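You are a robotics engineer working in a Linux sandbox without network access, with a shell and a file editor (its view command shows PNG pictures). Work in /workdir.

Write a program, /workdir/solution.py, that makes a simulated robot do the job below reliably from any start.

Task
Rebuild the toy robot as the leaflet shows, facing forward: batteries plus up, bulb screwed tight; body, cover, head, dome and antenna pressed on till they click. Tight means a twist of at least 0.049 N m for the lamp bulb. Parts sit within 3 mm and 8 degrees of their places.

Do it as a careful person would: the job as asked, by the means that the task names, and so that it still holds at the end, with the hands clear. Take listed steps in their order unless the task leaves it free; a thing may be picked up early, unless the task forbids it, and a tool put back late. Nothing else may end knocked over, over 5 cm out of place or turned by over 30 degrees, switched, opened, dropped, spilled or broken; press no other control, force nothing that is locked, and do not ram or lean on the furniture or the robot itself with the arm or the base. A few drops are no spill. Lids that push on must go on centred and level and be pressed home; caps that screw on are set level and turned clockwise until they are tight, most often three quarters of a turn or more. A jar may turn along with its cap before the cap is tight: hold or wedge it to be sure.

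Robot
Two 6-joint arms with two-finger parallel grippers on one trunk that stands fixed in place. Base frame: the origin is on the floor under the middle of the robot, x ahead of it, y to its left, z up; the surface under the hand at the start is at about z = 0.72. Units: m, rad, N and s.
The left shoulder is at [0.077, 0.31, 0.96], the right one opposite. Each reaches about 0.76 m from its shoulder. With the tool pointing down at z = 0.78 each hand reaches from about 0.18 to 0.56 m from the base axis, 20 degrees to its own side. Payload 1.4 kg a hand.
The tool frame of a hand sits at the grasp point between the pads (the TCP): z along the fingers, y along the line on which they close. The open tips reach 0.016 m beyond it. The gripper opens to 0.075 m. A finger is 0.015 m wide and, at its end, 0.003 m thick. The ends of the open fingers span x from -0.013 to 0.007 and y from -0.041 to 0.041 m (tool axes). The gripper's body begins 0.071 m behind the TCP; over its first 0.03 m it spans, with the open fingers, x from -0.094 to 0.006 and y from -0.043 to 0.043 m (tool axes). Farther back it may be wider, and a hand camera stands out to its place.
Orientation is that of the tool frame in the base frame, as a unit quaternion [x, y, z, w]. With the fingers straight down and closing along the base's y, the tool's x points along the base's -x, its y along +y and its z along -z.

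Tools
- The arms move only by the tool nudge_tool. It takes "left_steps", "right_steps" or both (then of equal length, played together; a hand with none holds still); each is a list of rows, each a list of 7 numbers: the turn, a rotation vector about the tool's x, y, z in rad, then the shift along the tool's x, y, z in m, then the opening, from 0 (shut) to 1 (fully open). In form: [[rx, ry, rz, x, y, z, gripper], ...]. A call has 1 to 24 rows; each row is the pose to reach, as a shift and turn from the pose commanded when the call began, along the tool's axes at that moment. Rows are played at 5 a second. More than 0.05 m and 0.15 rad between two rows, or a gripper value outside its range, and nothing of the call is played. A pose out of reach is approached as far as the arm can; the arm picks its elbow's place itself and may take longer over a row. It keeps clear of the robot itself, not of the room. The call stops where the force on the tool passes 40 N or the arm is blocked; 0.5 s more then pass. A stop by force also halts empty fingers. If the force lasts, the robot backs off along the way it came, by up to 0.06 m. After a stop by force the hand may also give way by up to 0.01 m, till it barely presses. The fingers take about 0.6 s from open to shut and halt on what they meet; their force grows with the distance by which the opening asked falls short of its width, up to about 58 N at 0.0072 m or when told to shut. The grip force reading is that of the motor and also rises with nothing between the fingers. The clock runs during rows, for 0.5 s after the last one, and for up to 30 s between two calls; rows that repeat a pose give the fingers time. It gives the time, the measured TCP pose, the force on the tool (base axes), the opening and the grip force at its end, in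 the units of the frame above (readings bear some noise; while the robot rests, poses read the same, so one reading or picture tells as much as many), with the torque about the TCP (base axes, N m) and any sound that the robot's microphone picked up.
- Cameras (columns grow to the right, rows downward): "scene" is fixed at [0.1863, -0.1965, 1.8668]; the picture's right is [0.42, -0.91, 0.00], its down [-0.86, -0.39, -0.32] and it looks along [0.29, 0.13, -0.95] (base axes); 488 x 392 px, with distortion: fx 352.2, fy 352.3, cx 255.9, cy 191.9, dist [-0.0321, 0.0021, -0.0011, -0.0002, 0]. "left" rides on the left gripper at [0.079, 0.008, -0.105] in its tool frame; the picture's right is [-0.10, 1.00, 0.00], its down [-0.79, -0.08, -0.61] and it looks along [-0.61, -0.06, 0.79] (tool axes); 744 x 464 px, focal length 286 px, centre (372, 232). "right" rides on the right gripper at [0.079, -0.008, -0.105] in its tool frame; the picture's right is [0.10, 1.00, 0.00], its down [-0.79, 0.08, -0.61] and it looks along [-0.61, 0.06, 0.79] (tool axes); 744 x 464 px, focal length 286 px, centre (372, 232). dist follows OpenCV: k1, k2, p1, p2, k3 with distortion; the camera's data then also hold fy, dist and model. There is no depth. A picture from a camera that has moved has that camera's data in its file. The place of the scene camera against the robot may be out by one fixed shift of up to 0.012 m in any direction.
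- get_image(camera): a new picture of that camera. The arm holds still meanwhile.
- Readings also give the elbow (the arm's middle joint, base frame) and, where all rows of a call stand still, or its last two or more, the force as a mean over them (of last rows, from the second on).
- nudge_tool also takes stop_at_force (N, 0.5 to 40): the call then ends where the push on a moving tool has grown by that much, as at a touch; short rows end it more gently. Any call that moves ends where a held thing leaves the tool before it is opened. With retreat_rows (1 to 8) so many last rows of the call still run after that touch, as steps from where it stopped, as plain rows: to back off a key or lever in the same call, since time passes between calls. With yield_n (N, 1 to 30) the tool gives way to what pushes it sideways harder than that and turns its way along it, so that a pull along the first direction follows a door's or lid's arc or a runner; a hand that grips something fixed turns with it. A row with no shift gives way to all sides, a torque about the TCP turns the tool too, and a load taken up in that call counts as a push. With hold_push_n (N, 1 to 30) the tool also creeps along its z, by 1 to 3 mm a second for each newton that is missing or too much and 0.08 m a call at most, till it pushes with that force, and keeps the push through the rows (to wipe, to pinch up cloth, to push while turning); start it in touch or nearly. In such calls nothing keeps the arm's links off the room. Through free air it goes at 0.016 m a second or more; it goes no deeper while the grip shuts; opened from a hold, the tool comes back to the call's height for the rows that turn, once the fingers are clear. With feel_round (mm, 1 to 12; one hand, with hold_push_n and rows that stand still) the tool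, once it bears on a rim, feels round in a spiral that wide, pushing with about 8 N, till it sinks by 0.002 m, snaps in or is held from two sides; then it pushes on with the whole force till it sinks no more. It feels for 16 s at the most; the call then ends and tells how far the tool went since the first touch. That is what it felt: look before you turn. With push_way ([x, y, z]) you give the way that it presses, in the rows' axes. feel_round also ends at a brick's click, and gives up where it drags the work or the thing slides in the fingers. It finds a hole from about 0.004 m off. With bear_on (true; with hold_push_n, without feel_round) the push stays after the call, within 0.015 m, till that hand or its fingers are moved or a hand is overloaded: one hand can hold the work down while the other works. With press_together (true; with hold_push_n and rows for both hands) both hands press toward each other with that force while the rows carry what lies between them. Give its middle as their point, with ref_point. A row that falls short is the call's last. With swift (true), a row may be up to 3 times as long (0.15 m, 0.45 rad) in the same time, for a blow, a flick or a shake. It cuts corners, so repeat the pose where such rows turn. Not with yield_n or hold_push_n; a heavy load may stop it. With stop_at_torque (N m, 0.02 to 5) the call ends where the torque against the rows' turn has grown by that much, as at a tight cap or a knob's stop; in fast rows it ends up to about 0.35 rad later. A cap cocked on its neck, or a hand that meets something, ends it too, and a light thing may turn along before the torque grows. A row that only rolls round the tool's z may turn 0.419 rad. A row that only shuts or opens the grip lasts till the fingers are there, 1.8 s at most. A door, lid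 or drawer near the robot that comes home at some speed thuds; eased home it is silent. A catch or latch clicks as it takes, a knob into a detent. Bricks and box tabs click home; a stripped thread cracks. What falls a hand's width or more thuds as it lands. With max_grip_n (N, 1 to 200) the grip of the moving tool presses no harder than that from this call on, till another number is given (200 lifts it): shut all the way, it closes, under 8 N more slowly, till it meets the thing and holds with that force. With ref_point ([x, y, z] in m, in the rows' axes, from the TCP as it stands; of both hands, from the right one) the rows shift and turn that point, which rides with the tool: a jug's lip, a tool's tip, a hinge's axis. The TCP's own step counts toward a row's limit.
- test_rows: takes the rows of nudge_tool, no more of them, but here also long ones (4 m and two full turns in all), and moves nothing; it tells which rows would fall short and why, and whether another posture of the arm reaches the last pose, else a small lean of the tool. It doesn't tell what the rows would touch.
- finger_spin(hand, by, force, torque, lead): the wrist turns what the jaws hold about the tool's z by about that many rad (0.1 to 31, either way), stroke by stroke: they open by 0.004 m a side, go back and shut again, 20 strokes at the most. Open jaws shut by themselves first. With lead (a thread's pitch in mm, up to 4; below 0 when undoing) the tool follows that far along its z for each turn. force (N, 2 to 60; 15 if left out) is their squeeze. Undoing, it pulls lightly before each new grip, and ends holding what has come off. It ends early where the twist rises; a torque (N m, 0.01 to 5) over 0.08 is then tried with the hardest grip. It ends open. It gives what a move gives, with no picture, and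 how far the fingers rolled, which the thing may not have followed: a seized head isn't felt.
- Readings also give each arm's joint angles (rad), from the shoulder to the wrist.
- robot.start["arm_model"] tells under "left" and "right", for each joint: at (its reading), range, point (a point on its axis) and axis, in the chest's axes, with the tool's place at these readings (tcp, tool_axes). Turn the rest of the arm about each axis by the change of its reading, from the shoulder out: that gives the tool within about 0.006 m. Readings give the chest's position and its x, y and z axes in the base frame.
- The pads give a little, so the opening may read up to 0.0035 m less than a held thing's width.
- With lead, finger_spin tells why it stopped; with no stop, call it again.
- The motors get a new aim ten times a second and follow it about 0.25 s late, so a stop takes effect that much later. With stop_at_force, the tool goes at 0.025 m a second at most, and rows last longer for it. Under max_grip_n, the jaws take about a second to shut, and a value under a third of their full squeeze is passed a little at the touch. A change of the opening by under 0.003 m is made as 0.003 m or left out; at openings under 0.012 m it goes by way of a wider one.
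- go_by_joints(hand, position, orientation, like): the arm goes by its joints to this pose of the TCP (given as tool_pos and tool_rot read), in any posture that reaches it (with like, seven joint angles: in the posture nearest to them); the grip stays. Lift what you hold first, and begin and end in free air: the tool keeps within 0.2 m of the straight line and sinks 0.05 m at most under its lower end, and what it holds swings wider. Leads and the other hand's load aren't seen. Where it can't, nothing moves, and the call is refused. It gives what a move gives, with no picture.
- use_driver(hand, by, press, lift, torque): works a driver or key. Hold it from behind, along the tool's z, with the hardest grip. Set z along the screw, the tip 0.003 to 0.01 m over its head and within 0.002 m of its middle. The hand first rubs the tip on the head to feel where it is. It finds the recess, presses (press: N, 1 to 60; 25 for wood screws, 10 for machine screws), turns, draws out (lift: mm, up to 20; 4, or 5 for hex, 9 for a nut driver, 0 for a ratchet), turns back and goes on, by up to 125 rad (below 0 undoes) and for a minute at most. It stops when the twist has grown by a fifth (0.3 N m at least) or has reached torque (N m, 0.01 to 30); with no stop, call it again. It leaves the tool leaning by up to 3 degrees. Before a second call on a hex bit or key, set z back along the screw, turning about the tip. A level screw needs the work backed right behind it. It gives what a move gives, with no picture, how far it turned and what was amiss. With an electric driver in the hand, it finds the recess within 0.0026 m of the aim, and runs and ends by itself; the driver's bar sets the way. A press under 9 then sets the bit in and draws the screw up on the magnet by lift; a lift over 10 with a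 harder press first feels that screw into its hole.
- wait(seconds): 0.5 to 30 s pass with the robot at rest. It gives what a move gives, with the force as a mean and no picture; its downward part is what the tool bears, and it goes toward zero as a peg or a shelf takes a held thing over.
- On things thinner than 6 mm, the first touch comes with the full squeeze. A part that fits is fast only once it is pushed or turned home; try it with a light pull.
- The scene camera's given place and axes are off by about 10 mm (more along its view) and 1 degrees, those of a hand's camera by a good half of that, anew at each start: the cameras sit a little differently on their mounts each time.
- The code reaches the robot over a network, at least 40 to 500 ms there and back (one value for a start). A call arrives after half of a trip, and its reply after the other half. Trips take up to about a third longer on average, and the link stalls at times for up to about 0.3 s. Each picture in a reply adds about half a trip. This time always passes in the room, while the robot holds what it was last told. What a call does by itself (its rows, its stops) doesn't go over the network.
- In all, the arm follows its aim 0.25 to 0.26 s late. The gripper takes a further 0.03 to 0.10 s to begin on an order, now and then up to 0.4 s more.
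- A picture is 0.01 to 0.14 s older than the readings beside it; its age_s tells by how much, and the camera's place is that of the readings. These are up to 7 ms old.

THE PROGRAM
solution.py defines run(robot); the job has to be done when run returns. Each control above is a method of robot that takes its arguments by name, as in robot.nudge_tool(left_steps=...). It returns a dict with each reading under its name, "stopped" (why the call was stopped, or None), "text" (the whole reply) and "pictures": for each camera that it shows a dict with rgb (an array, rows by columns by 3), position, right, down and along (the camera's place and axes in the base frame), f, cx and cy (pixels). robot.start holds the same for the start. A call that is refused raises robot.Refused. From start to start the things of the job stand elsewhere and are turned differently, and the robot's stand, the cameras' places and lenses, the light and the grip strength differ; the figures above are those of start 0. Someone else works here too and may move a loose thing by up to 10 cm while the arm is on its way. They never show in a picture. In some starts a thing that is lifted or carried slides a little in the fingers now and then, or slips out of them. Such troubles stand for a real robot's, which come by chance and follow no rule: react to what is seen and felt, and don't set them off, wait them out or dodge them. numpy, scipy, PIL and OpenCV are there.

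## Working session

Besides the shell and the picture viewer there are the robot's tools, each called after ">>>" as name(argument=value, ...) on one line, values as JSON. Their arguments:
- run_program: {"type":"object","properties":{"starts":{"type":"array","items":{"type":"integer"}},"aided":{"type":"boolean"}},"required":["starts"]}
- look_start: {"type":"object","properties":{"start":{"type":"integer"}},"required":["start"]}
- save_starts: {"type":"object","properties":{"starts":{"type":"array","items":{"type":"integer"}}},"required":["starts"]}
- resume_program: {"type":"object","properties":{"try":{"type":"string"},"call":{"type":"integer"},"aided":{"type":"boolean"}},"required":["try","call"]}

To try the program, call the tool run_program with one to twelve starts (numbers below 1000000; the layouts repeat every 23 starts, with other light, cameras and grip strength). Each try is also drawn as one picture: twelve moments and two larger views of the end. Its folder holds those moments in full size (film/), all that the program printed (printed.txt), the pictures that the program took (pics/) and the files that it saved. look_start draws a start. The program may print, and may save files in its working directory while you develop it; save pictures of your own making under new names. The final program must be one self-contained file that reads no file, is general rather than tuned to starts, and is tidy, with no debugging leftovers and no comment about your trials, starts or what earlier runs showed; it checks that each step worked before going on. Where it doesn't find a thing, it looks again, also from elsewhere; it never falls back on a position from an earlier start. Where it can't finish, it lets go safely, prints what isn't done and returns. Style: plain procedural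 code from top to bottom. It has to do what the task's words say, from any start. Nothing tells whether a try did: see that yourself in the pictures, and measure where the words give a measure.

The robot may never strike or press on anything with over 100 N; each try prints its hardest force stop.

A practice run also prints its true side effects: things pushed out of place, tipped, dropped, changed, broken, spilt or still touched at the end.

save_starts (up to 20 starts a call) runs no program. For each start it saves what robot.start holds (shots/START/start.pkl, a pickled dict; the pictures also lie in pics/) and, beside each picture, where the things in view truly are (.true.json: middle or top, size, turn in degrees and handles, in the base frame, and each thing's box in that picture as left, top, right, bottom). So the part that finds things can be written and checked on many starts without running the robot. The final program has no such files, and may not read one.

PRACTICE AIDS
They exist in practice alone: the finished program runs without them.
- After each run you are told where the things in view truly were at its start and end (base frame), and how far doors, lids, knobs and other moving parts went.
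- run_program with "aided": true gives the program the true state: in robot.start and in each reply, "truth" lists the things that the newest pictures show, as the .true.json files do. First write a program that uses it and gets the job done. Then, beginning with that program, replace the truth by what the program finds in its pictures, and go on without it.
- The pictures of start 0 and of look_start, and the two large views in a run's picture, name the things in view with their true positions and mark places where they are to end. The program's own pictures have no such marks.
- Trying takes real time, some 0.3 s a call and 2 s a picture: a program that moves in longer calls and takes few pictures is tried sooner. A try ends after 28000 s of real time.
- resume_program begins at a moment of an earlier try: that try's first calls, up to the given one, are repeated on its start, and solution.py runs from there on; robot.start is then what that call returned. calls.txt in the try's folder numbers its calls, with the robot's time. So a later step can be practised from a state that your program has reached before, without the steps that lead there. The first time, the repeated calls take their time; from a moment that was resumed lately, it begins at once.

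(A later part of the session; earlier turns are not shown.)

```bash
cd /workdir && cat src/h_plan.py src/e_room.py
```

```text
# ---------------------------------------------------------------- Choosing grips, and stops on the table to change them

Z = 2
WORK = shift([0.32, -0.04, TABLE]) @ turn(2, -135 * DEG)  # where both hands reach the whole toy
STEPS = [  # the leaflet: a kind of part, what it goes on, its place there (mm) and its turn (degrees)
    ('base', 'room', (0, 0, 0), 0), ('leg', 'base', (20, 0, 30), 0), ('leg', 'base', (-20, 0, 30), 0), ('body', 'base', (0, 0, 80), 0),
    ('battery', 'body', (18, 5.3, 32.5), 0), ('battery', 'body', (-18, 5.3, 32.5), 0), ('panel', 'body', (0, -20.6, 22.5), 0),
    ('cover', 'body', (0, 0, 70), 0), ('arm', 'cover', (51.1, 0, -44), 0), ('arm', 'cover', (-51.1, 0, -44), 180),
    ('head', 'cover', (0, 0, 20), 0), ('bulb', 'head', (0, 0, 32), 0), ('dome', 'head', (0, 0, 40), 0), ('antenna', 'dome', (0, 0, 31), 0)]
ENTRY = dict(base=0, leg=64, body=14, battery=37.5, panel=47.5, cover=5, arm=16, head=10, bulb=8, dome=3, antenna=8)  # mm over the seat: first touch
IN = dict(leg=61.5, body=11.5, battery=35.2, panel=45.2, cover=3.4, arm=13.9, head=8.8, bulb=5.8, dome=2.4, antenna=6.2)  # and: its foot is in
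LET_GO = dict(leg=(0, 12, 24, 36), battery=(0, 8, 16), panel=(0, 8, 16))  # mm over the seat, for parts that slide home by themselves
CLICKS = ('body', 'cover', 'head', 'dome', 'antenna')
GRIPS = dict(  # the axis along which the jaws close, the width, a cost, and points for the pads' middle (mm)
    base=[(X, 48, 0, [(0, 0, 76)]), (X, 8, 0.7, [(20, 0, 76), (-20, 0, 76)]), (Y, 8, 1.5, [(20, 0, 76), (-20, 0, 76)])],
    leg=[(X, 26, 0, [(0, 0, 25), (0, 0, 37)]), (Y, 30, 0, [(0, 0, 25), (0, 0, 37)]), (Z, 50, 0.5, [(0, 0, 25)])],
    body=[(Y, 52.6, 0, [(x, 0, z) for x in (-30, 30) for z in (35, 52)]), (Z, 70, 0.5, [(0, 8, 35)]),
          (Z, 70, 0.8, [(x, 16, 35) for x in (-19, 0, 19)])],
    battery=[(X, 14.2, 0, [(0, 0, 38)]), (X, 14.2, 0.2, [(0, 0, 26)])],
    panel=[(Y, 4, 0, [(0, 0, 52)]), (X, 48.8, 0.6, [(0, 0, 50), (0, 0, 32)])],
    cover=[(Y, 52.4, 0, [(0, 0, 12)]), (X, 12, 0.6, [(0, 0, 25)]), (Y, 12, 0.6, [(0, 0, 25)]), (Y, 24, 2, [(-51, 0, 12), (51, 0, 12)])],
    arm=[(Y, 18, 0, [(9, 0, 70), (21, 0, 70)]), (X, 40, 0.4, [(11, 0, 70)]), (Y, 15, 0.6, [(22.3, 0, 50)])],
    head=[(Y, 44, 0, [(0, 0, 22)]), (X, 56, 0.5, [(0, 0, 21.7)])],
    bulb=[(X, 14.6, 0, [(0, 0, 18)]), (Z, 29, 1, [(0, 0, 14.5)])],
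    dome=[(X, 39.6, 0, [(0, 0, 14)]), (X, 13.6, 0.3, [(0, 0, 35)])],
    antenna=[(X, 11.6, 0, [(0, 0, 13.5)]), (X, 3.6, 1, [(0, 0, 28)]), (Z, 48, 2, [(0, 0, 24)])])
PADS = [(-1, 2, 0), (-1, 9, 0.2), (-1, 11.5, 0.5), (3, 12, 0.8), (-4.5, 12, 0.8)]  # where that point lies on the pads (x, z), and a cost
SLIM = ('leg', 'battery', 'panel', 'cover', 'arm', 'bulb', 'antenna')  # kinds that may be held at the very tips
RESTS = dict(  # the ways in which a kind may be put down
    base=[UP], leg=[UP, (X, 90), (Y, 90)], body=[UP, (Y, 90), (Y, -90), (X, 90)], battery=[UP], panel=[], cover=[UP], arm=[(X, 90), (X, -90)],
    head=[UP, (X, 90), (X, -90), (X, 180)], bulb=[(X, 90)], dome=[UP, (X, 90)], antenna=[(X, 90)])
SPOTS = [(0.33, 0.13), (0.33, -0.21), (0.33, 0.21), (0.32, -0.33), (0.41, 0.2), (0.40, -0.27), (0.33, -0.44), (0.41, 0.08), (0.48, -0.07)]
LIFT, PICK = 0.03, 2.5


def seat_of(step):
    """A step's place in the frame of what it goes on."""
    kind, _, place, angle = step
    return WORK if kind == 'base' else shift(np.multiply(place, MM)) @ turn(2, angle * DEG)


def hover_of(kind):
    """Where a part waits, in the frame of its seat."""
    return shift([0.008 * (kind == 'arm'), 0, ENTRY[kind] * MM + dict(dome=0.03, base=0.02, cover=0.02).get(kind, 0.012)])


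def symmetries(kind):
    """The turns that leave a thing the same."""
    if kind == 'leg':
        return np.array([rise(0.025) @ turn(0, a) @ turn(2, b) @ rise(-0.025) for a in (0, np.pi) for b in (0, np.pi)])
    return turn(2, np.arange(0, 360, 15 if kind in ROUND else 360) * DEG)


def opening_for(width):
    return min(width + 7 * MM, 75 * MM)


@functools.cache
def grips_of(kind):
    """The poses of the tool on a thing, in its frame, and their widths and costs."""
    grips = []
    for axis, width, cost, points in GRIPS[kind]:
        closing = [turn(2, -np.pi / 2), np.eye(4), turn(0, np.pi / 2)][axis]
        for point, flip, (x, z, more) in itertools.product(points, (0, np.pi), PADS[:5 if kind in SLIM else 2]):
            tools = shift(np.multiply(point, MM)) @ closing @ turn(1, np.arange(48) * 7.5 * DEG) @ turn(2, flip) @ shift([-x * MM, 0, -z * MM])
            gaps = [gap_to(model_of(kind), np.eye(4), placed(tools @ rise(-back), gripper_balls(round(opening))))
                    for back, opening in zip((0, 0.012, 0.025, 0.04), [width + 3] + [opening_for(width * MM) / MM] * 3)]
            grips += [(T, width * MM, cost + more) for T in tools[np.min(gaps, 0) > 0.3 * MM]]
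    return [np.array(column) for column in zip(*grips)]


def costs_at(name, places, grips, widths, moves):
    """For each place (a set of equal poses of the thing), hand and grip: the cost of holding it there, and the best of the poses.

    The hand must be free to draw back, and to make the given moves in the room's frame.
    """
    cost = np.full(places.shape[:2] + (2, len(grips)), np.inf, np.float32)
    backs = back_of(kind_of(name), grips)
    for k, poses in enumerate(places):
        tools = poses[:, None] @ grips
        lean = np.arccos(np.clip(-tools[..., 2, 2], -1, 1))
        low = (tools[..., 2, :] @ np.array([[0.088, 0, -0.116, 1], [-0.084, 0, -0.06, 1]]).T - [0.025, 0.009]).min(-1) < TABLE
        index = np.argwhere(~low & (lean < 96 * DEG))
        tools, lean = tools[tuple(index.T)], lean[tuple(index.T)]
        for h, hand in enumerate(SIDE):
            some = np.flatnonzero(leeway(backward(hand, tools)) > -0.02)
            stages = np.stack([tools[some], tools[some] @ rise(-backs[index[some, 1]])] + [move @ tools[some] for move in moves], 1)
            q = joints_for(hand, stages)
            room = leeway(q).min(1)
            shunned = sum((travel_of(q[:, 0], failed) < 0.07 for other, failed in now['failed'] if other == hand), np.zeros(len(q)))
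            for width in np.unique(widths[index[some[room > 0.05], 1]]):
                few = np.flatnonzero((room > 0.05) & (widths[index[some, 1]] == width))
                balls = gripper_balls(round(opening_for(width) / MM))
                gap = gap_to_room(np.concatenate([placed(stages[few, 0], balls), arm_balls(hand, q[few, 0])], 1), [name])
                few, gap = few[gap > 1 * MM], gap[gap > 1 * MM]
                if len(few):
                    gap = np.minimum(gap, gap_to_room(placed(stages[few, 1:], balls[::2]), [name]).min(1) - 1 * MM)
                    pose_index, grip_index = index[some[few]].T
                    cost[k, pose_index, h, grip_index] = np.where(gap > 1 * MM, 0, np.inf) + 0.6 * (lean[some[few]] / (45 * DEG)) ** 2 \
                        + 1.5 * ramp(gap, 7 * MM, 1 * MM) ** 2 + ramp(room[few], 0.25, 0.05) ** 2 + shunned[few] ** 2
    return cost.min(1), cost.argmin(1)


def rests_for(name, most):
    """Sets of equal poses in which a thing could be put down on the free part of the table."""
    kind, places = kind_of(name), []
    reach = np.hypot(*np.ptp(shape(name)['corners'], axis=0)[[0, 2]]) / 2
    spots = [(x, y) for x, y in SPOTS if gap_to_room(np.array([[x + a, y + b, TABLE + 0.021, 0] for a in (-reach, 0, reach) for b in (-reach, 0, reach)]),
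             [name]) > 0.02 and np.hypot(x - WORK[0, 3], y - WORK[1, 3]) > 0.1 + reach]
    for (x, y), way in itertools.product(spots[:most], RESTS[kind]):
        equal = symmetries(kind) if way == UP or kind not in ROUND else np.array([np.eye(4)] * 23 + [turn(2, np.pi)])
        places += [shift([x, y, TABLE]) @ heading @ lying(kind, way) @ equal for heading in headings(kind, way, 22.5)]
    return np.array(places)


def grip_cost(name, other=None, move=np.eye(4)):
    """How hard a thing is to take as it lies, or would be if it or another thing were moved so."""
    (grips, widths, extra), moved = grips_of(kind_of(name)), frames[other or name]
    before, moved['pose'] = moved['pose'], move @ moved['pose']
    cost = costs_at(name, (where(name) @ symmetries(kind_of(name)))[None], grips, widths, [rise(LIFT)])[0] + extra
    moved['pose'] = before
    return cost.min()


def easiest(name, grips, width, moves, extra=0):
    """The cost, the hand and the grip, of those given, that suit a thing best where it stands."""
    cost = costs_at(name, where(name)[None, None], grips, np.full(len(grips), width), moves)[0][0] + extra
    h, g = np.unravel_index(cost.argmin(), cost.shape)
    return cost[h, g], list(SIDE)[h], grips[g]


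def lies_on(foam, name):
    return (np.abs(apply(inv(where(foam)), middle_of(name))[:2]) < [0.1, 0.095]).all()


def slide_of(name, point, way, length):
    """The move that a thing on the table makes when it is pushed at a point."""
    move, middle, gyration = np.eye(4), middle_of(name), 0.52 * shape(name)['radius']
    for _ in range(8):
        arm = move[:3, :3] @ (point - middle) * [1, 1, 0]
        pace = (gyration ** 2 * way + arm * (arm @ way)) / (gyration ** 2 + arm @ arm) * length / 8
        move = shift(apply(move, middle) + pace) @ turn(2, np.cross(arm, pace)[2] / gyration ** 2) @ shift(-apply(move, middle)) @ move
    return move


def shoves_of(name):
    """The pushes with shut fingers that a thing on the table allows: cost, hand, the tool's first pose, way, travel and the thing's move."""
    corners = apply(where(name), shape(name)['corners'])
    low, high = corners[:, 2].min(), corners[:, 2].max()
    height = TABLE + 0.007 if name in FOAMS else max(TABLE + 0.007, 0.6 * low + 0.4 * high)
    ring = np.c_[cv2.boxPoints(cv2.minAreaRect(np.float32(corners[:, :2] / MM))) * MM, np.full(4, height)]
    tools = turn(2, np.arange(12) * 30 * DEG)[:, None, None] @ turn(1, np.pi - np.array([0, 20, 35, 48, 60]) * DEG)[:, None] \
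        @ turn(2, np.arange(4) * 90 * DEG) @ shift(-TIPS_END)
    balls = placed(where(name), thing_balls(name))
    neighbours = [other for other in known() if other != name and gap_to(shape(other), where(other), balls) < AMPLE and not (
        (other in FOAMS and low > TABLE + 0.008) or (name in FOAMS and lies_on(name, other)))]
    shares, lengths = ([0.35, 0.5, 0.65], [0.022]) if name in FOAMS else ([0.14, 0.5, 0.86], [0.02, 0.04])
    for (a, b), share, length in itertools.product(zip(ring, np.roll(ring, 1, 0)), shares, lengths):
        point, way = a + share * (b - a), unit(ring.mean(0) - (a + b) / 2)
        move, starts = slide_of(name, point, way, length), shift(point - 0.012 * way) @ tools.reshape(-1, 4, 4)
        gaps = gap_to(shape(name), where(name), placed(starts, gripper_balls(0)))
        starts, gaps = starts[gaps > 4 * MM], gaps[gaps > 4 * MM]
        blocked = any(gap_to(shape(other), where(other), placed(move, balls)) < min(gap_to(shape(other), where(other), balls), 0.004) - 0.003
                      for other in neighbours)
        strays = np.linalg.norm(apply(move, middle_of(name)) - middle_of(name) + frames[name].get('shoved', 0)) > 0.04
        if len(starts) and not blocked and not (name in FOAMS and strays):
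            cost, hand, grip = easiest(name, inv(where(name)) @ starts, -7 * MM, [shift(way * (length + 0.008))])
            yield cost, hand, where(name) @ grip, way, length + gap_to(shape(name), where(name), placed(where(name) @ grip, gripper_balls(0))), move


def way_out(name):
    """The best way to a thing that is hard to grip: another part to set aside, or a thing and a push for it. None if nothing helps."""
    near = [other for other in riding('room') if other != name and 'step' not in frames[other]
            and np.linalg.norm(middle_of(other) - middle_of(name)) < 0.13 + shape(other)['radius']]
    ways = [(grip_cost(name) - 0.5, None)]
    for other in near:
        if grip_cost(name, other, rise(1.0)) < ways[0][0] - 0.5:
            if other in FOAMS:
                ways += [(grip_cost(name, other, shove[5]) + 0.4 * shove[0], (other, shove)) for shove in shoves_of(other) if shove[0] < np.inf]
            elif RESTS[kind_of(other)]:
                ways += [(grip_cost(name, other, rise(1.0)) + 0.4 * grip_cost(other), (other, None))]
    for shove in shoves_of(name):
        if shove[0] < np.inf:
            balls = placed(rise(0.02) @ shove[5] @ where(name), thing_balls(name))
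            far = min(np.linalg.norm(apply(shove[5], middle_of(name)) - shoulder(hand)) for hand in SIDE)
            ways += [(min(grip_cost(name, name, shove[5]), 30 * far - 50 * gap_to_room(balls, [name])) + 0.4 * shove[0] + 1, (name, shove))]
    return min(ways, key=lambda way: way[0])[1]


def plan(name, step):
    """The next move toward a step's seat (with no step: out of the way), or None if there is none.

    It gives the cost, the hand, the grip and its width, and the pose in which to leave the thing: either on the table or over its seat.
    """
    kind, holder = kind_of(name), frames[name]['on']
    grips, widths, extra = grips_of(kind)
    extra = np.tile(extra, (2, 1))
    if holder in SIDE:
        grips, widths = np.r_[grips, [inv(frames[name]['pose'])]], np.r_[widths, frames[name]['width']]
        extra = np.c_[extra, [np.inf, np.inf]]
        start, turned = np.full(extra.shape, np.inf), np.zeros(extra.shape, int)
        start[list(SIDE).index(holder), -1] = 0
    else:
        start, turned = (a[0] for a in costs_at(name, (where(name) @ symmetries(kind))[None], grips, widths, [rise(LIFT)]))
        start = start + extra
    if start.min() == np.inf:
        return None
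    value, targets = np.full(start.shape, np.inf), np.zeros(start.shape + (4, 4))
    if step:
        seat, heights = where(step[1]) @ seat_of(step), np.multiply(LET_GO.get(kind, [0]), MM)
        for height in heights:
            places = seat @ rise(height) @ symmetries(kind)
            cost, best = (a[0] for a in costs_at(name, places[None], grips, widths, [seat @ hover_of(kind) @ rise(-height) @ inv(seat)]))
            cost = cost + 20 * height + 1.2 * (kind in CLICKS) * ((places[best] @ grips)[..., 2, 2] > -np.cos(32 * DEG))
            targets[cost < value], value = places[best][cost < value], np.minimum(cost, value)
    direct = value
    places = rests_for(name, 5) if (start + value).min() > PICK + 2 else []
    if len(places):
        cost, best = costs_at(name, places, grips, widths, [rise(LIFT)])
        onward = np.zeros(len(places))
        for _ in range(3 if step else 0):
            onward = PICK + (cost + extra + value).min((1, 2))
            value = np.minimum(value, (cost + onward[:, None, None]).min(0))
        via = cost + onward[:, None, None]
        value, stop = np.minimum(direct, via.min(0)), via.argmin(0)
        targets[value < direct] = places[stop, np.take_along_axis(best, stop[None], 0)[0]][value < direct]
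    h, g = np.unravel_index(np.argmin(start + value), start.shape)
    if start[h, g] + value[h, g] < np.inf:
        return dict(cost=start[h, g] + value[h, g], hand=list(SIDE)[h], grip=grips[g], width=widths[g], turn=symmetries(kind)[turned[h, g]],
                    target=targets[h, g], last=value[h, g] == direct[h, g])


# ---------------------------------------------------------------- Keeping clear of things

AMPLE = 0.03
APART = 0.01  # more room between the two arms
TRUNK = (0.14, 1.03)  # how far forward and up the robot's own stand and shoulders go


@functools.cache
def gripper_balls(opening):
    """Balls (x, y, z, radius) that fill the fingers and then the gripper's body and camera, for an opening in mm."""
    balls = []
    for z, count in ((13.5, 4), (9.5, 5), (5, 5), (0, 5), (-6, 5), (-13, 5), (-22, 4), (-32, 4), (-44, 3), (-57, 4)):
        x, inner, outer = np.reshape([np.interp(-z, -FINGER[:, 0], column) for column in FINGER[:, 1:].T], (2, 3)).T
        radius = (outer - inner) / 2
        ends = np.c_[x + radius * BOTH, inner + radius + opening / 2, [z, z], radius]
        balls += [ball * [1, s, 1, 1] for ball in np.linspace(*ends, count) for s in BOTH]
    balls += [(x, y, -77, 16) for x in (-80, -56, -32, -8) for y in (-34, -12, 12, 34)]
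    balls += [(x, y, -60, 8) for x in (-84, -68) for y in np.linspace(-1, 1, 6) * max(30, opening / 2 + 13)]
    balls += [(-44, 0, z, 34) for z in (-110, -140, -170)] + [(0, 0, -105, 15), (25, 0, -108, 15), (52, 0, -112, 16), (88, 0, -116, 24)]
    return np.array(balls) * MM


def depth_of(kind, grips):
    """How far back from each grip the fingers are clear of the thing."""
    model = model_of(kind)
    x, _, z, _ = np.moveaxis(placed(inv(grips), np.pad(np.vstack([model['skin'][:150, :3], model['corners']]), ((0, 0), (0, 1)))), -1, 0)
    return np.where(x < 9 * MM, 15 * MM + np.minimum(x + 7 * MM, 0) - z, 0).max(-1)


def back_of(kind, grips):
    """From how far back the hand sets out for each grip."""
    return np.maximum(depth_of(kind, grips) + 0.012, 0.03)


def placed(T, balls):
    points = balls[:, :3] @ np.swapaxes(T[..., :3, :3], -1, -2) + T[..., None, :3, 3]
    return np.concatenate([points, np.broadcast_to(balls[:, 3:], points.shape[:-1] + (1,))], -1)


def thing_balls(name):
    points = np.vstack([shape(name)['skin'][:60, :3], shape(name)['corners'][::len(shape(name)['corners']) // 24 + 1]])
    return np.c_[points, np.zeros(len(points))]


def hand_balls(hand):
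    """The gripper and what it holds, in the tool's frame."""
    load = [placed(frames[name]['pose'], thing_balls(name)) for name in riding(hand)]
    return np.vstack([gripper_balls(round(arms[hand]['width'] / MM))] + load)


def arm_balls(hand, q):
    links = link_poses(hand, q + joint_error(hand, q))
    elbow, wrist, last = (links[i][..., :3, 3] for i in (2, 3, 4))
    points = np.stack([elbow + (wrist - elbow) * k / 4 for k in range(5)] + [last], -2)
    motors = placed(links[3], np.array([(60, 0, -40, 30)]) * MM), placed(links[4], np.array([(70, 0, -5, 36)]) * MM)
    return np.concatenate([np.concatenate([points, np.full(points.shape[:-1] + (1,), 0.045)], -1), *motors], -2)


def gap_to(model, T, balls):
    """The least distance from each set of balls to a model at T, up to an ample one."""
    flat, prisms = balls.reshape(-1, 4), model['prisms']
    gap = np.full(len(flat), AMPLE)
    points = apply(inv(T), flat[:, :3])
    low, high = model['corners'].min(0), model['corners'].max(0)
    near = np.flatnonzero(np.maximum(low - points, points - high).max(1) < flat[:, 3] + AMPLE)
    d = np.abs(points[near, None] - prisms[:, :3]) - prisms[:, 3:6]
    side = np.linalg.norm(np.maximum(d[..., :2], 0), axis=2) + np.minimum(d[..., :2].max(2), 0) - prisms[:, 6]
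    d = np.hypot(np.maximum(side, 0), np.maximum(d[..., 2], 0)) + np.minimum(np.maximum(side, d[..., 2]), 0)
    gap[near] = np.minimum(AMPLE, d.min(1) - flat[near, 3])
    return gap.reshape(balls.shape[:-1]).min(-1)


def gap_to_room(balls, leave_out=()):
    """The same to the table, the robot's trunk and all that stands about."""
    x, z = balls[..., 0] - balls[..., 3], balls[..., 2] - balls[..., 3]
    gap = np.minimum(np.minimum(z - TABLE, np.maximum(x - TRUNK[0], z - TRUNK[1])).min(-1), AMPLE)
    low, high = (balls[..., :3] - balls[..., 3:]).reshape(-1, 3).min(0), (balls[..., :3] + balls[..., 3:]).reshape(-1, 3).max(0)
    for name in known() + ['shop'] * ('shop' in now):
        T = now['shop'] if name == 'shop' else where(name)
        middle = apply(T, shape(name)['middle'])
        if name not in leave_out and np.linalg.norm(middle - np.clip(middle, low, high)) < shape(name)['radius'] + AMPLE:
            gap = np.minimum(gap, gap_to(shape(name), T, balls))
    return gap


def gap_to_arm(hand, q, balls):
    """The same to an arm at these joint angles."""
    own = hand_balls(hand)
    own = np.vstack([placed(tool_at(hand, q), own[(own[:, 3] > 0.005) | (np.arange(len(own)) % 5 == 0)]), arm_balls(hand, q)])
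    flat = balls.reshape(-1, 4)
    gap = np.full(len(flat), AMPLE)
    reach = flat[:, 3:] + 0.045 + APART + AMPLE
    near = np.flatnonzero(((flat[:, :3] > own[:, :3].min(0) - reach) & (flat[:, :3] < own[:, :3].max(0) + reach)).all(1))
    gap[near] = np.minimum(AMPLE, (cdist(flat[near, :3], own[:, :3]) - own[:, 3]).min(1) - flat[near, 3] - APART)
    return gap.reshape(balls.shape[:-1]).min(-1)


def gap_at(hand, q, other_arm=True):
    """How clear of everything the arm, with its jaws and load as they are, would be at these joint angles."""
    balls = np.concatenate([placed(tool_at(hand, q), hand_balls(hand)), arm_balls(hand, q)], -2)
    gap = gap_to_room(balls, riding(hand) + riding(OTHER[hand]))
    return np.minimum(gap, gap_to_arm(OTHER[hand], arms[OTHER[hand]]['q'], balls)) if other_arm else gap


def travel_of(a, b):
    """About how far (m) the gripper goes between two sets of joint angles."""
    return np.linalg.norm((a - b) * [0.45, 0.45, 0.35, 0.2, 0.17, 0.1], axis=-1)


def find_way(hand, goal):
    """Closely spaced joint angles that lead clear of everything to the goal, and the gap at each; None if there is no way."""
    ends = np.array([arms[hand]['q'], goal])
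    tools, end_gaps = tool_at(hand, ends), gap_at(hand, ends)
    if end_gaps[1] < -2 * MM:
        return None
    inward = unit((shoulder(hand) - tools[:, :3, 3]) * [1, 1, 0])
    asides = [shift(inward * back + [0, 0, up]) @ tools for up in (0.02, 0.05, 0.1, 0.17) for back in (0, 0.04, 0.12)]
    asides += [tools @ rise(-back) for back in (0.03, 0.07, 0.12)]
    chance = np.random.default_rng(1)
    strays = ends[0] + chance.random((50, 1)) * (ends[1] - ends[0]) + chance.normal([0, -0.4, 0.1, 0, 0, 0], 0.3, (50, 6))
    nodes = np.vstack([joints_for(hand, np.vstack(asides)), strays])
    nodes = nodes[leeway(nodes) > 0.05]
    nodes = np.vstack([ends, nodes[gap_at(hand, nodes) > min(0.008, end_gaps.min())]])
    cost, legs = travel_of(nodes[:, None], nodes) + 0.04, {}
    for _ in range(150):
        came_from, route = dijkstra(cost, indices=1, return_predecessors=True)[1], [0]
        while route[-1] > 1 or len(route) == 1:
            route.append(came_from[route[-1]])
        if route[-1] < 0:
            return None
        for a, b in zip(route, route[1:]):
            if (a, b) not in legs:
                q = np.linspace(nodes[a], nodes[b], int(travel_of(nodes[a], nodes[b]) / 0.008) + 2)[1:]
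                legs[a, b] = q, gap_at(hand, q)
                needed = np.minimum(0.018, (end_gaps - 2 * MM + 0.15 * travel_of(q[:, None], ends)).min(1))
                if (legs[a, b][1] < needed).any():
                    cost[a, b] = cost[b, a] = np.inf
                    break
        else:
            return [np.concatenate(part) for part in zip(*[legs[leg] for leg in zip(route, route[1:])])]
    return None
```

```bash
cd /workdir && cat src/i_skills.py
```

```text
# ---------------------------------------------------------------- Picking up and putting down

SQUEEZE = dict(base=45, body=40, cover=40, head=40, bulb=15, dome=20)  # N; 25 for the rest


def hands_for(point):
    """The hands in the order in which they suit for a look at a place."""
    return sorted(SIDE, key=lambda hand: bool(riding(hand)) - SIDE[hand] * point[1])


def look_at(points, distance, tilt, across=None):
    """Looks at a place with the hand that can, and gives that hand."""
    for hand in hands_for(points.mean(0)):
        with contextlib.suppress(RuntimeError):
            aim_camera(hand, points, distance, tilt, across)
            look(hand)
            return hand
    raise RuntimeError('no camera has a view of the place')


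def doubt_of(name, frame='room'):
    """How far (m) a thing's outer points may be from where they are thought to be."""
    A = adjoint(shift(-shape(name)['middle'])) @ relative(frame, name)[1]
    variance = np.diag(A @ now['P'] @ A.T)
    return np.sqrt(variance[3:].sum() + variance[:2 if kind_of(name) in ROUND else 3].sum() * shape(name)['radius'] ** 2)


def landmarks(name):
    return apply(where(name), shape(name)['middle'] + 1.1 * (thing_balls(name)[:60:4, :3] - shape(name)['middle']))


def line_of_sight(hand, point):
    return (point - where(hand + ' camera')[:3, 3]) * [1, 1, 0]


def inspect(name):
    """Looks at a loose thing from close by, and from other sides if that leaves a doubt. Tells whether it was there."""
    across = None
    for _ in range(3):
        hand = look_at(landmarks(name), 0.125 + shape(name)['radius'], 40, across)
        if trust_in(name) < 0.55:
            return False
        if not frames[name].get('rivals') and doubt_of(name, hand) < 2.5 * MM and trust_in(name) > 0.7:
            break
        across = line_of_sight(hand, middle_of(name))
    return True


def widest_opening(name, tool, width):
    """As wide an opening as there is room for round a thing."""
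    for opening in np.minimum(width + np.array([18, 12]) * MM, 75 * MM):
        balls = placed(np.array([tool, tool @ rise(-0.015)]), gripper_balls(round(opening / MM)))
        balls[..., 2] = np.maximum(balls[..., 2], TABLE + 0.006 + balls[..., 3])
        if gap_to_room(balls, [name]).min() > 2.5 * MM:
            return opening
    return opening_for(width)


def watch(hand, name):
    """Looks at a thing that the hand is about to touch, and at its neighbours. It must be where it was."""
    before = where(name)
    near = [other for other in known() if other != name and np.linalg.norm(middle_of(other) - middle_of(name)) < 0.13]
    if look(hand, [name] + near)[name] and frames[name]['misses'] and 'step' not in frames[name]:
        raise RuntimeError(f'the {kind_of(name)} is not where it was')
    moved = np.linalg.norm(apply(before, shape(name)['corners']) - apply(where(name), shape(name)['corners']), axis=1).max()
    if moved > 0.012 + 0.05 * shape(name)['radius']:
        raise RuntimeError(f'the {kind_of(name)} has moved')


def surround(name, hand, grip, width):
    """Gets the open jaws round a thing. Where they have little room, they try a little to either side too."""
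    kind, opening = kind_of(name), widest_opening(name, where(name) @ grip, width)
    now['trying'] = [(hand, joints_for(hand, where(name) @ grip))]
    go(hand, joints_for(hand, where(name) @ grip @ rise(-back_of(kind, grip))), opening)
    watch(hand, name)
    slack, depth = (opening - width) / 2 / MM, depth_of(kind, grip)
    for aside in (0, 1.3, -1.3)[:3 if slack < 5 else 1]:
        before = grip @ shift([0, aside * MM, -depth - 0.003])
        bring(hand, where(name) @ before, TIPS, 3, 0.45 * slack, 2)
        if slack < 5:
            watch(hand, name)
            bring(hand, where(name) @ before, TIPS, 2.5, 0.3 * slack, 3)
            bring(hand, where(name) @ before @ rise(min(depth, 0.005)), TIPS, 2.5, 0.45 * slack, 2)
        glide(hand, where(name) @ grip, 0.004)
        if np.linalg.norm(miss_of(hand, where(name) @ grip, TIPS)[3:]) < 0.007:
            return bring(hand, where(name) @ grip, TIPS, 4, [2, 2, 1.2 if kind in SLIM else 2.5], 2)
        glide(hand, where(name) @ grip @ rise(-depth - 0.012), 0.005)
        touch(name, 3)
        watch(hand, name)
    raise RuntimeError(f'the fingers did not get round the {kind}')


def touch(name, amount):
    """A thing, or the toy that it is on, may have moved by about so many mm and degrees."""
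    mover, moved, _ = might_move(name)
    loosen(mover, moved * (amount / 5) ** 2)


def take_hold(name, hand, grip, width):
    """Shuts the jaws on a thing."""
    surround(name, hand, grip, width)
    opening = arms[hand]['opening']
    set_jaws(hand, 0, max_grip_n=SQUEEZE.get(kind_of(name), 25))
    if not -min(4.5 * MM, 0.75 * width) < arms[hand]['width'] - width < 2.5 * MM:
        set_jaws(hand, opening)
        frames[name]['resting'] = False
        disturb(name, 15, 6)
        raise RuntimeError(f'the jaws did not shut squarely on the {kind_of(name)}')
    disturb(name, 3, 1.5)
    move_onto(hand, name)
    frames[name].update(width=arms[hand]['width'], resting=False, fumbles=0)
    assume(hand, name, inv(grip), apply(grip, TIPS), [1, 1e3, 1.5], [1e3, 0.3, 1e3])


def has_slipped(name):
    return arms[frames[name]['on']]['width'] < max(frames[name]['width'] - 3.5 * MM, 0.4 * frames[name]['width'])


def check_hold(name):
    """Measures afresh how a thing sits in the jaws, for it may have slid."""
    if has_slipped(name):
        raise RuntimeError(f'the {kind_of(name)} has slipped from the jaws')
    before = frames[name]['pose']
    loosen(name, play_in_jaws(name, 2, 1.3))
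    score = look(frames[name]['on'], [name])[name]
    if angle_of(inv(before) @ frames[name]['pose']) > 35 * DEG:
        raise RuntimeError(f'the {kind_of(name)} sits another way round in the jaws')
    return score


def pick(name, move):
    hand = move['hand']
    frames[name]['fumbles'] += 1
    relabel(name, move['turn'])
    frames[name]['rivals'] = [(inv(move['turn']) @ S @ move['turn'], lag) for S, lag in frames[name].get('rivals') or []]
    take_hold(name, hand, move['grip'], move['width'])
    glide(hand, rise(max(LIFT, frames[name].pop('lift', 0))) @ where(hand), 0.005)
    check_hold(name)


def let_go(name, parent='room'):
    """Opens the jaws and draws the hand back."""
    hand = frames[name]['on']
    move_onto(parent, name)
    open_up(hand, name, frames[name]['width'])


def open_up(hand, name, width):
    relax(hand)
    set_jaws(hand, min(widest_opening(name, where(hand), width + 1 * MM), width + 13 * MM))
    disturb(name, 3, 1.5)
    draw_back(hand, back_of(kind_of(name), inv(where(name)) @ where(hand)))


def draw_back(hand, back=0.035):
    """Takes the hand back along its fingers, or as near to that as it can go."""
    tool = where(hand)
    for T in (tool @ rise(-back), rise(0.4 * back) @ tool @ rise(-0.6 * back), rise(back) @ tool):
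        if leeway(joints_for(hand, T)) > 0:
            return glide(hand, T, 0.006)


def put_down(name, target):
    hand = frames[name]['on']
    now['trying'] = [(hand, joints_for(hand, target @ inv(frames[name]['pose'])))]
    go(hand, joints_for(hand, rise(0.022) @ target @ inv(frames[name]['pose'])))
    check_hold(name)
    glide(hand, rise(-0.002) @ target @ inv(frames[name]['pose']), 0.004)
    let_go(name)
    look(hand)


def shove(name, hand, start, way, travel, move):
    """Pushes a thing along the table with the shut fingers."""
    grip = inv(where(name)) @ start
    now['trying'] = [(hand, joints_for(hand, start))]
    go(hand, joints_for(hand, start @ rise(-back_of(kind_of(name), grip))), 0)
    watch(hand, name)
    start = where(name) @ grip
    bring(hand, start, TIPS_END, 4, 1.8, 2)
    push_along(hand, shift(way * (travel + 2 * MM)) @ start, way)
    share = np.clip(miss_of(hand, start, TIPS_END)[3:] @ -way / travel, 0, 1)
    middle = middle_of(name)
    move = shift(middle) @ twist(share * untwist(shift(-middle) @ move @ shift(middle))) @ shift(-middle)
    frames[name]['shoved'] = frames[name].get('shoved', 0) + apply(move, middle) - middle
    for other in [name] + [other for other in riding('room') if name in FOAMS and other != name and lies_on(name, other)]:
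        frames[other].update(pose=move @ frames[other]['pose'], resting=False, fumbles=0)
        disturb(other, [2, 2, 7], [7, 7, 2])
    glide(hand, shift(-0.008 * way) @ where(hand), 0.005)
    draw_back(hand, 0.05)
    look(hand)
    inspect(name)


# ---------------------------------------------------------------- Putting parts in and making them fast

ASIDES = [[(0, 0)] * 3, [(0, 0), (0.7, 0), (-0.7, 0), (0, 0.7), (0, -0.7)], [(0, 0), (1, 1), (-1, -1), (1, -1), (-1, 1)]]  # mm


def foot_of(kind):
    """The point of a part that meets its seat first."""
    return np.array([0, 0, 0.064 - ENTRY['arm'] * MM if kind == 'arm' else 0])


def off_seat(name, step):
    """The turn (rad) and the shift of its foot (m) by which a part is off its seat, in the seat's axes."""
    T, foot = inv(seat_of(step)) @ relative(step[1], name)[0], foot_of(step[0])
    tilt = np.r_[np.cross([0, 0, 1], T[:3, 2])[:2], 0] if step[0] in ROUND and T[2, 2] > 0 else untwist(T)[:3]
    return np.r_[tilt, apply(T, foot) - foot]


def look_at_toy(name, step):
    """Both cameras look at the toy and a part for it, first the one that did not bring the part."""
    toy = [other for other in known() if frames[other].get('home')]
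    touch('base', 0.25)
    if frames[name]['on'] in SIDE:
        if has_slipped(name):
            raise RuntimeError(f'the {step[0]} has slipped from the jaws')
        loosen(name, play_in_jaws(name, 0.3, 0.15))
    scores = [look(hand, toy + [name]) for hand in (OTHER[now['worker']], now['worker'])]
    seen = [score[other] for score in scores for other in toy if score[other] and kind_of(other) in ('base', 'body', 'cover', 'head')]
    if 0 < max(seen, default=0) < 0.45:
        frames['base']['lost'] = True
        raise RuntimeError('the toy is not where it was')
    return max(score[name] for score in scores)


def line_up(name, step, height, aside=(0, 0)):
    """Brings a part just over its seat, where a dip of the shoulder will lead it in."""
    hand, kind, off = frames[name]['on'], step[0], off_seat(name, step)
    if np.linalg.norm(off[:3]) > 35 * DEG or np.linalg.norm(off[3:5]) > 0.035:
        raise RuntimeError(f'the {kind} is far from its seat')
    point = apply(frames[name]['pose'], foot_of(kind))
    slant = point_rates(hand, point)[3:, 1]
    over = slant / slant[2] * height + np.array([*aside, ENTRY[kind]]) * MM
    fine, tries = (1.0, 3) if height > 3 * MM else (0.5 if kind in ('leg', 'body', 'head') else 0.3, 4)
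    bring(hand, shift(over) @ where(step[1]) @ seat_of(step) @ inv(frames[name]['pose']), point,
          [1.3, 1.3, 6 if kind in ROUND else 0.6 if kind in ('panel', 'cover') else 1.2], [fine, fine, 1.3], tries)


def lead_in(name, step, asides):
    """Gets a part's foot into its seat, trying round about if it lands on the rim. Tells whether it is in."""
    hand, kind, entry = frames[name]['on'], step[0], ENTRY[step[0]] * MM
    line_up(name, step, 4 * MM)
    look_at_toy(name, step)
    for aside in asides:
        line_up(name, step, 2.2 * MM, aside)
        point = apply(frames[name]['pose'], foot_of(kind))
        dip(hand, point, off_seat(name, step)[5] - entry + min(entry, 5 * MM) + 1 * MM)
        look_at_toy(name, step)
        if entry - 3 * MM < off_seat(name, step)[5] < entry + 1.5 * MM:
            press(hand, point, 3.0 if where(hand)[2, 2] < -0.8 else 2.0, 0.6)
            relax(hand)
            look_at_toy(name, step)
        height = off_seat(name, step)[5]
        if height < IN[kind] * MM or height > entry + 3 * MM:
            return height < entry
        dip(hand, point, height - entry - 2.2 * MM)
    return False


def press_home(hand, point):
    """Presses harder and harder till there is a click."""
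    for force in (6, 11, 15, 18, 21, 24, 27, 30):
        if not now['clicks']:
            press(hand, point, force, 0.5 * (force > 20))
    relax(hand)


def lower_in(name, step, height):
    """Takes a part that has entered down its seat. Tells whether it may be let go."""
    hand, kind = frames[name]['on'], step[0]
    point, upright = apply(frames[name]['pose'], foot_of(kind)), where(hand)[2, 2] < -np.cos(32 * DEG)
    if kind in CLICKS and upright:
        press_home(hand, point)
        return now['clicks'] > 0
    for _ in range(2):
        glide(hand, where(step[1]) @ seat_of(step) @ rise(height - 1 * MM) @ inv(frames[name]['pose']), 0.003)
        look_at_toy(name, step)
        if off_seat(name, step)[5] < height + (8 if kind in LET_GO else 4.6) * MM:
            break
        press(hand, point, 3.0 if upright else 2.0, 0.6)
        relax(hand)
    return True


def put_in(name, step, target):
    """Puts a held part into its seat while the other camera watches, from another side after each failure."""
    hand, kind, seat = frames[name]['on'], step[0], where(step[1]) @ seat_of(step)
    height = apply(inv(seat) @ target, shape(name)['middle'])[2] - shape(name)['middle'][2]
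    relabel(name, inv(target) @ seat @ rise(height))
    frames[name]['rivals'] = [] if kind == 'leg' else frames[name]['rivals']
    tools = np.array([seat @ hover_of(kind), seat @ rise(height)]) @ inv(frames[name]['pose'])
    now.update(trying=[(hand, joints_for(hand, tools[1]))], worker=hand, clicks=0)
    go(hand, joints_for(hand, tools[0]))
    check_hold(name)
    mouth = apply(seat, foot_of(kind)) + [0, 0, ENTRY[kind] * MM]
    ring = mouth + [(x, y, z) for x, y in ((0.012, 0), (-0.012, 0), (0, 0.012), (0, -0.012)) for z in (0.002, 0.014)]
    beside = list(joints_for(hand, np.array([*tools, tools[1] @ rise(-back_of(kind, inv(frames[name]['pose'])))])))
    if arms[OTHER[hand]]['opening'] > 0.01:
        set_jaws(OTHER[hand], 0.004)
    for watcher, asides in zip([hand, OTHER[hand], OTHER[hand]], ASIDES):
        aim_camera(OTHER[hand], ring, 0.14, 60, line_of_sight(watcher, mouth), beside)
        loosen(name, play_in_jaws(name, 1.5, 1.5))
        look_at_toy(name, step)
        if lead_in(name, step, asides) and lower_in(name, step, height):
            break
        glide(hand, rise(hover_of(kind)[2, 3] - off_seat(name, step)[5]) @ where(hand), 0.004)
        touch(step[1], 1.5)
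        disturb(step[1], [0.1, 0.1, 1], [0.4, 0.4, 0.1])
        look_at_toy(name, step)
    else:
        raise RuntimeError(f'the {kind} does not go in')
    frames[name].update(step=step, presses=0)
    let_go(name, step[1])
    if kind in LET_GO:
        frames[name]['pose'] = seat_of(step)
        disturb(name, 0.5, [0.3, 0.3, 4 + 0.4 * height / MM])


def press_on_top(name, step):
    """Presses a part home with the tips of the shut fingers."""
    leans = np.array([0, 7, -7, 14, -14, 22, -22]) * DEG
    top = dict(body=0.07, head=0.04).get(step[0], shape(name)['corners'][:, 2].max())
    grips = rise(top) @ turn(2, np.arange(0, 360, 15) * DEG)[:, None] @ turn(1, np.pi + leans) @ shift(-TIPS_END)
    cost, hand, grip = easiest(name, grips.reshape(-1, 4, 4), -7 * MM, [rise(0.015)], np.tile(5 * np.abs(leans), 24))
    if cost == np.inf:
        raise RuntimeError(f'no hand can get on top of the {step[0]}')
    now.update(trying=[(hand, joints_for(hand, where(name) @ grip))], worker=hand)
    go(hand, joints_for(hand, rise(0.015) @ where(name) @ grip), 0)
    watch(hand, name)
    bring(hand, rise(0.004) @ where(name) @ grip, TIPS_END, 3, [0.9, 0.9, 1.5], 3)
    dip(hand, TIPS_END, 7 * MM)
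    press_home(hand, TIPS_END)
    glide(hand, rise(0.025) @ where(hand), 0.005)


def press_by_grip(name, step):
    """Grips a part from above where it stands and presses it home: hard if it has a catch, else lightly."""
    grips, widths, extra = (np.concatenate([column] * len(symmetries(step[0]))) for column in grips_of(step[0]))
    grips = np.repeat(symmetries(step[0]), len(grips_of(step[0])[0]), 0) @ grips
    lean = np.arccos(np.clip(-(where(name) @ grips)[:, 2, 2], -1, 1))
    choices = [(*easiest(name, grips[some], width, [rise(-max(0, off_seat(name, step)[5]))], extra[some] + 3 * lean[some]), width)
               for width in np.unique(widths[lean < 33 * DEG]) for some in [(lean < 33 * DEG) & (widths == width)]]
    cost, hand, grip, width = min(choices, key=lambda choice: choice[0], default=[np.inf] * 4)
    if cost == np.inf:
        raise RuntimeError(f'no hand can grip the {step[0]} from above')
    now['worker'] = hand
    surround(name, hand, grip, width)
    set_jaws(hand, 0, max_grip_n=SQUEEZE.get(step[0], 40))
    point = apply(inv(where(hand)) @ where(name), foot_of(step[0]))
    if step[0] in CLICKS:
        press_home(hand, point)
    else:
        press(hand, point, 6, 0.7)
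    open_up(hand, name, width)


def screw_tight(name, step):
    """Turns the bulb clockwise, stroke by stroke, with a grip that slips before it can strip the thread. Tells whether it is tight."""
    half, width = 0.9, 14.6 * MM
    rolls = where(name) @ turn(2, np.array([-half, half])) @ inv(where(name))
    cost, hand, grip = easiest(name, rise(0.027) @ turn(2, np.arange(0, 360, 15) * DEG) @ DOWN @ shift([1.5 * MM, 0, 0]), width, rolls)
    if cost == np.inf:
        raise RuntimeError('no hand can turn the bulb')
    now['worker'] = hand
    surround(name, hand, turn(2, half) @ grip, width)
    opening, tight = arms[hand]['opening'], False
    for stroke in range(18):
        set_jaws(hand, 0, max_grip_n=9)
        if abs(arms[hand]['width'] - width) < 2.5 * MM:
            axis = shift(apply(where(hand), [apply(inv(where(hand)), middle_of(name))[0], 0, 0.008]))
            turns = [turn(2, -angle) @ rise(-min(2 * angle, 1) * MM) for angle in np.linspace(0, 2 * half, 17)[1:]]
            follow(hand, joints_for(hand, axis @ np.array(turns) @ inv(axis) @ where(hand)))
        set_jaws(hand, opening)
        disturb(name, 0.3, [0.2, 0.2, 0.7])
        follow(hand, joints_for(hand, where(name) @ turn(2, np.linspace(-half, half, 15)[1:]) @ grip))
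        look_at_toy(name, step)
        bring(hand, where(name) @ turn(2, half) @ grip, TIPS, 4, [1.2, 1.2, 1.5], 2)
        if off_seat(name, step)[5] < 0.9 * MM or stroke > 9:
            take_in(now['robot'].finger_spin(hand=hand, by=0.4, force=12, torque=0.07, lead=1.2))
            tight = 'twist' in now['reply']['text']
            ease(hand)
            set_jaws(hand, opening)
            if tight:
                break
            bring(hand, where(name) @ turn(2, half) @ grip, TIPS, 4, [1.2, 1.2, 1.5], 2)
    draw_back(hand)
    return tight
```

```bash
cd /workdir && cat src/j_run.py; cat dev/lg.sh
```

```text
# ---------------------------------------------------------------- The job

def survey():
    for hand, swings in (('left', [0, -24]), ('right', [-15, 12])):
        for q in lookouts(hand, swings):
            with contextlib.suppress(RuntimeError):
                go(hand, q, 75 * MM)
                look(hand)
        go(hand, home(hand))


def sighted(kind):
    """A loose part of a kind that is known and proves to be there, or None. One that has been moved already comes first, then the nearest."""
    for name in sorted(loose(kind), key=lambda name: (-frames[name].get('handled', 0), middle_of(name)[0])):
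        if trust_in(name) and inspect(name):
            return name
    return None


def locate(kind):
    """Finds a loose part: where it was, else round about there, else anywhere on the table."""
    name = sighted(kind)
    places = [middle_of(other) * [1, 1, 0] for other in loose(kind)]
    grid = [np.array([x, y, 0]) for x in (0.28, 0.42, 0.56, 0.69) for y in np.arange(-0.5, 0.4, 0.14)]
    start = places[0] if places else np.array([0.55, 0.2 if kind in ('leg', 'battery', 'panel', 'body') else -0.3, 0])
    for k, place in enumerate(places + sorted(grid, key=lambda place: np.linalg.norm(place - start))):
        if name:
            break
        with contextlib.suppress(RuntimeError):
            look_at(place + [(x, y, TABLE + 0.02) for x in (-0.04, 0.04) for y in (-0.04, 0.04)], 0.25 if k < len(places) else 0.19, 20)
            name = sighted(kind)
    if not name:
        raise LookupError(f'no {kind} is to be seen')
    return name


def make_way(name):
    """Sets a neighbour aside, or gives the thing or its foam a push. Tells whether there was such a thing to do."""
    other, push = way_out(name) or (None, None)
    if push:
        shove(other, *push[1:])
    elif other and inspect(other):
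        move = plan(other, None)
        if move:
            pick(other, move)
            set_aside(other)
    frames[name].update(fumbles=0, handled=1)
    return other is not None


def set_aside(name):
    move = plan(name, None)
    if move is None:
        raise RuntimeError(f'there is no room to put the {kind_of(name)} down')
    put_down(name, move['target'])


def advance(step):
    """Takes a part one move nearer to its seat."""
    kind, held = step[0], riding('left') + riding('right')
    if frames.get('base', {}).get('lost'):
        frames['base'].pop('step', None)
        frames['base']['trust'] = 0
        frames[locate('base')].update(step=STEPS[0], lost=False)
    if held and kind_of(held[0]) != kind:
        return set_aside(held[0])
    name = held[0] if held else locate(kind)
    if not held:
        move = plan(name, step)
        if (move is None or frames[name]['fumbles'] > 1) and make_way(name):
            return
        if move is None:
            raise RuntimeError(f'the {kind} cannot be gripped as it lies')
        pick(name, move)
    frames[name]['handled'] = 1
    move = plan(name, step)
    if move is None:
        set_aside(name)
    elif move['last'] and kind != 'base':
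        put_in(name, step, move['target'])
    else:
        put_down(name, move['target'])
        if move['last']:
            frames[name]['step'] = step


def finish(name, step):
    """Checks a part that has been put in, and presses or screws it if it needs that. Tells whether it is home."""
    kind, frame = step[0], frames[name]
    if kind == 'base':
        off = off_seat(name, step) if inspect(name) else np.ones(6)
        if np.abs(off[:3]).max() > 8 * DEG or np.abs(off[3:]).max() > 0.015:
            del frame['step']
        return 'step' in frame
    score, off = look_at_toy(name, step), off_seat(name, step)
    if (kind in CLICKS and now['clicks']) or frame.get('tight'):
        return True
    if 0 < score < 0.45 or np.abs(off[:3]).max() > 12 * DEG or np.abs(off[3:5]).max() > 4 * MM or off[5] > (ENTRY[kind] + 2) * MM:
        return unseat(name, step)
    if kind == 'bulb':
        frame['tight'] = screw_tight(name, step)
    elif off[5] < 2 * MM and kind not in CLICKS:
        return True
    elif frame['presses'] == 3:
        return unseat(name, step)
    else:
        frame['presses'] += 1
        (press_on_top if kind in CLICKS and frame['presses'] % 2 == (kind != 'antenna') else press_by_grip)(name, step)
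        disturb(name, 1, [0.5, 0.5, 2 if kind in CLICKS else 5])
    return False


def unseat(name, step):
    """Counts a part as loose again."""
    frames[name]['lift'] = hover_of(step[0])[2, 3] - off_seat(name, step)[5]
    del frames[name]['step']
    move_onto('room', name)
    raise RuntimeError(f'the {step[0]} is not in its seat')


def make_fast(name, step):
    """From now on the part counts as a piece of the toy."""
    if step[0] != 'base':
        enter(name, step[1], seat_of(step), spread_about(np.eye(4), foot_of(step[0]), [0.4, 0.4, 1.2], [0.35, 0.35, 0.25]))
    frames[name].update(home=True, rivals=[])


def recover():
    """After a mishap: forgets what has left the jaws, and backs the hands off."""
    for hand in SIDE:
        for name in riding(hand):
            if has_slipped(name):
                frames[name].pop('step', None)
                move_onto('room', name)
                frames[name].update(pose=rise(TABLE + 0.02 - middle_of(name)[2]) @ where(name), trust=0, best=0, misses=1)
        for _ in range(3 if riding(hand) else 1):
            if gap_at(hand, arms[hand]['q'], False) < 0.008:
                with contextlib.suppress(RuntimeError, now['robot'].Refused):
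                    glide(hand, rise(LIFT) @ where(hand), 0.005) if riding(hand) else draw_back(hand)


def do_step(step):
    """Works at one step of the leaflet till it is done, or has failed too often."""
    now['failed'], mishaps = [], 0
    for _ in range(30):
        now['trying'] = []
        try:
            name = next((name for name in known() if frames[name].get('step') == step), None)
            if name is None:
                advance(step)
            elif finish(name, step):
                make_fast(name, step)
                return True
        except (RuntimeError, LookupError, now['robot'].Refused) as trouble:
            print(f'Trouble: {trouble}.')
            now['failed'] += now['trying']
            mishaps += 6 if isinstance(trouble, LookupError) else 1
            recover()
            if mishaps > 11:
                break
    return False


def stand_clear():
    """Puts down whatever is held and takes both hands away."""
    for hand in SIDE:
        with contextlib.suppress(RuntimeError, now['robot'].Refused):
            for name in riding(hand):
                set_aside(name)
        with contextlib.suppress(RuntimeError, now['robot'].Refused):
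            go(hand, home(hand))


def run(robot):
    begin(robot)
    for hand in SIDE:
        calibrate_camera(hand)
    survey()
    left = list(itertools.dropwhile(do_step, STEPS))
    stand_clear()
    print('Not done: ' + ', '.join(step[0] for step in left) if left else 'The toy robot is built.')
# usage: lg.sh RUN FROMSTEP TOSTEP [extra grep -v patterns]
d=$(ls -d /workdir/runs/*$1 | tail -1)
sed -n "/STEP $2 /,/STEP $(($3+1)) /p" $d/log.txt | grep -v -e ' look:' -e 'glide:' -e 'aim_camera' -e 'every row is in' -e 'lead_in $' -e ' inspect [a-z]' -e 'take_hold [a-z]' -e 'put_in[ :]' -e 'let_go [a-z]' -e 'put_down[ :]' ${4:+-e "$4"} ${5:+-e "$5"} | sed -e 's/ [0-9]*s\] */] /' -e 's/look_at_toy: //' | cut -c1-${W:-150}
```

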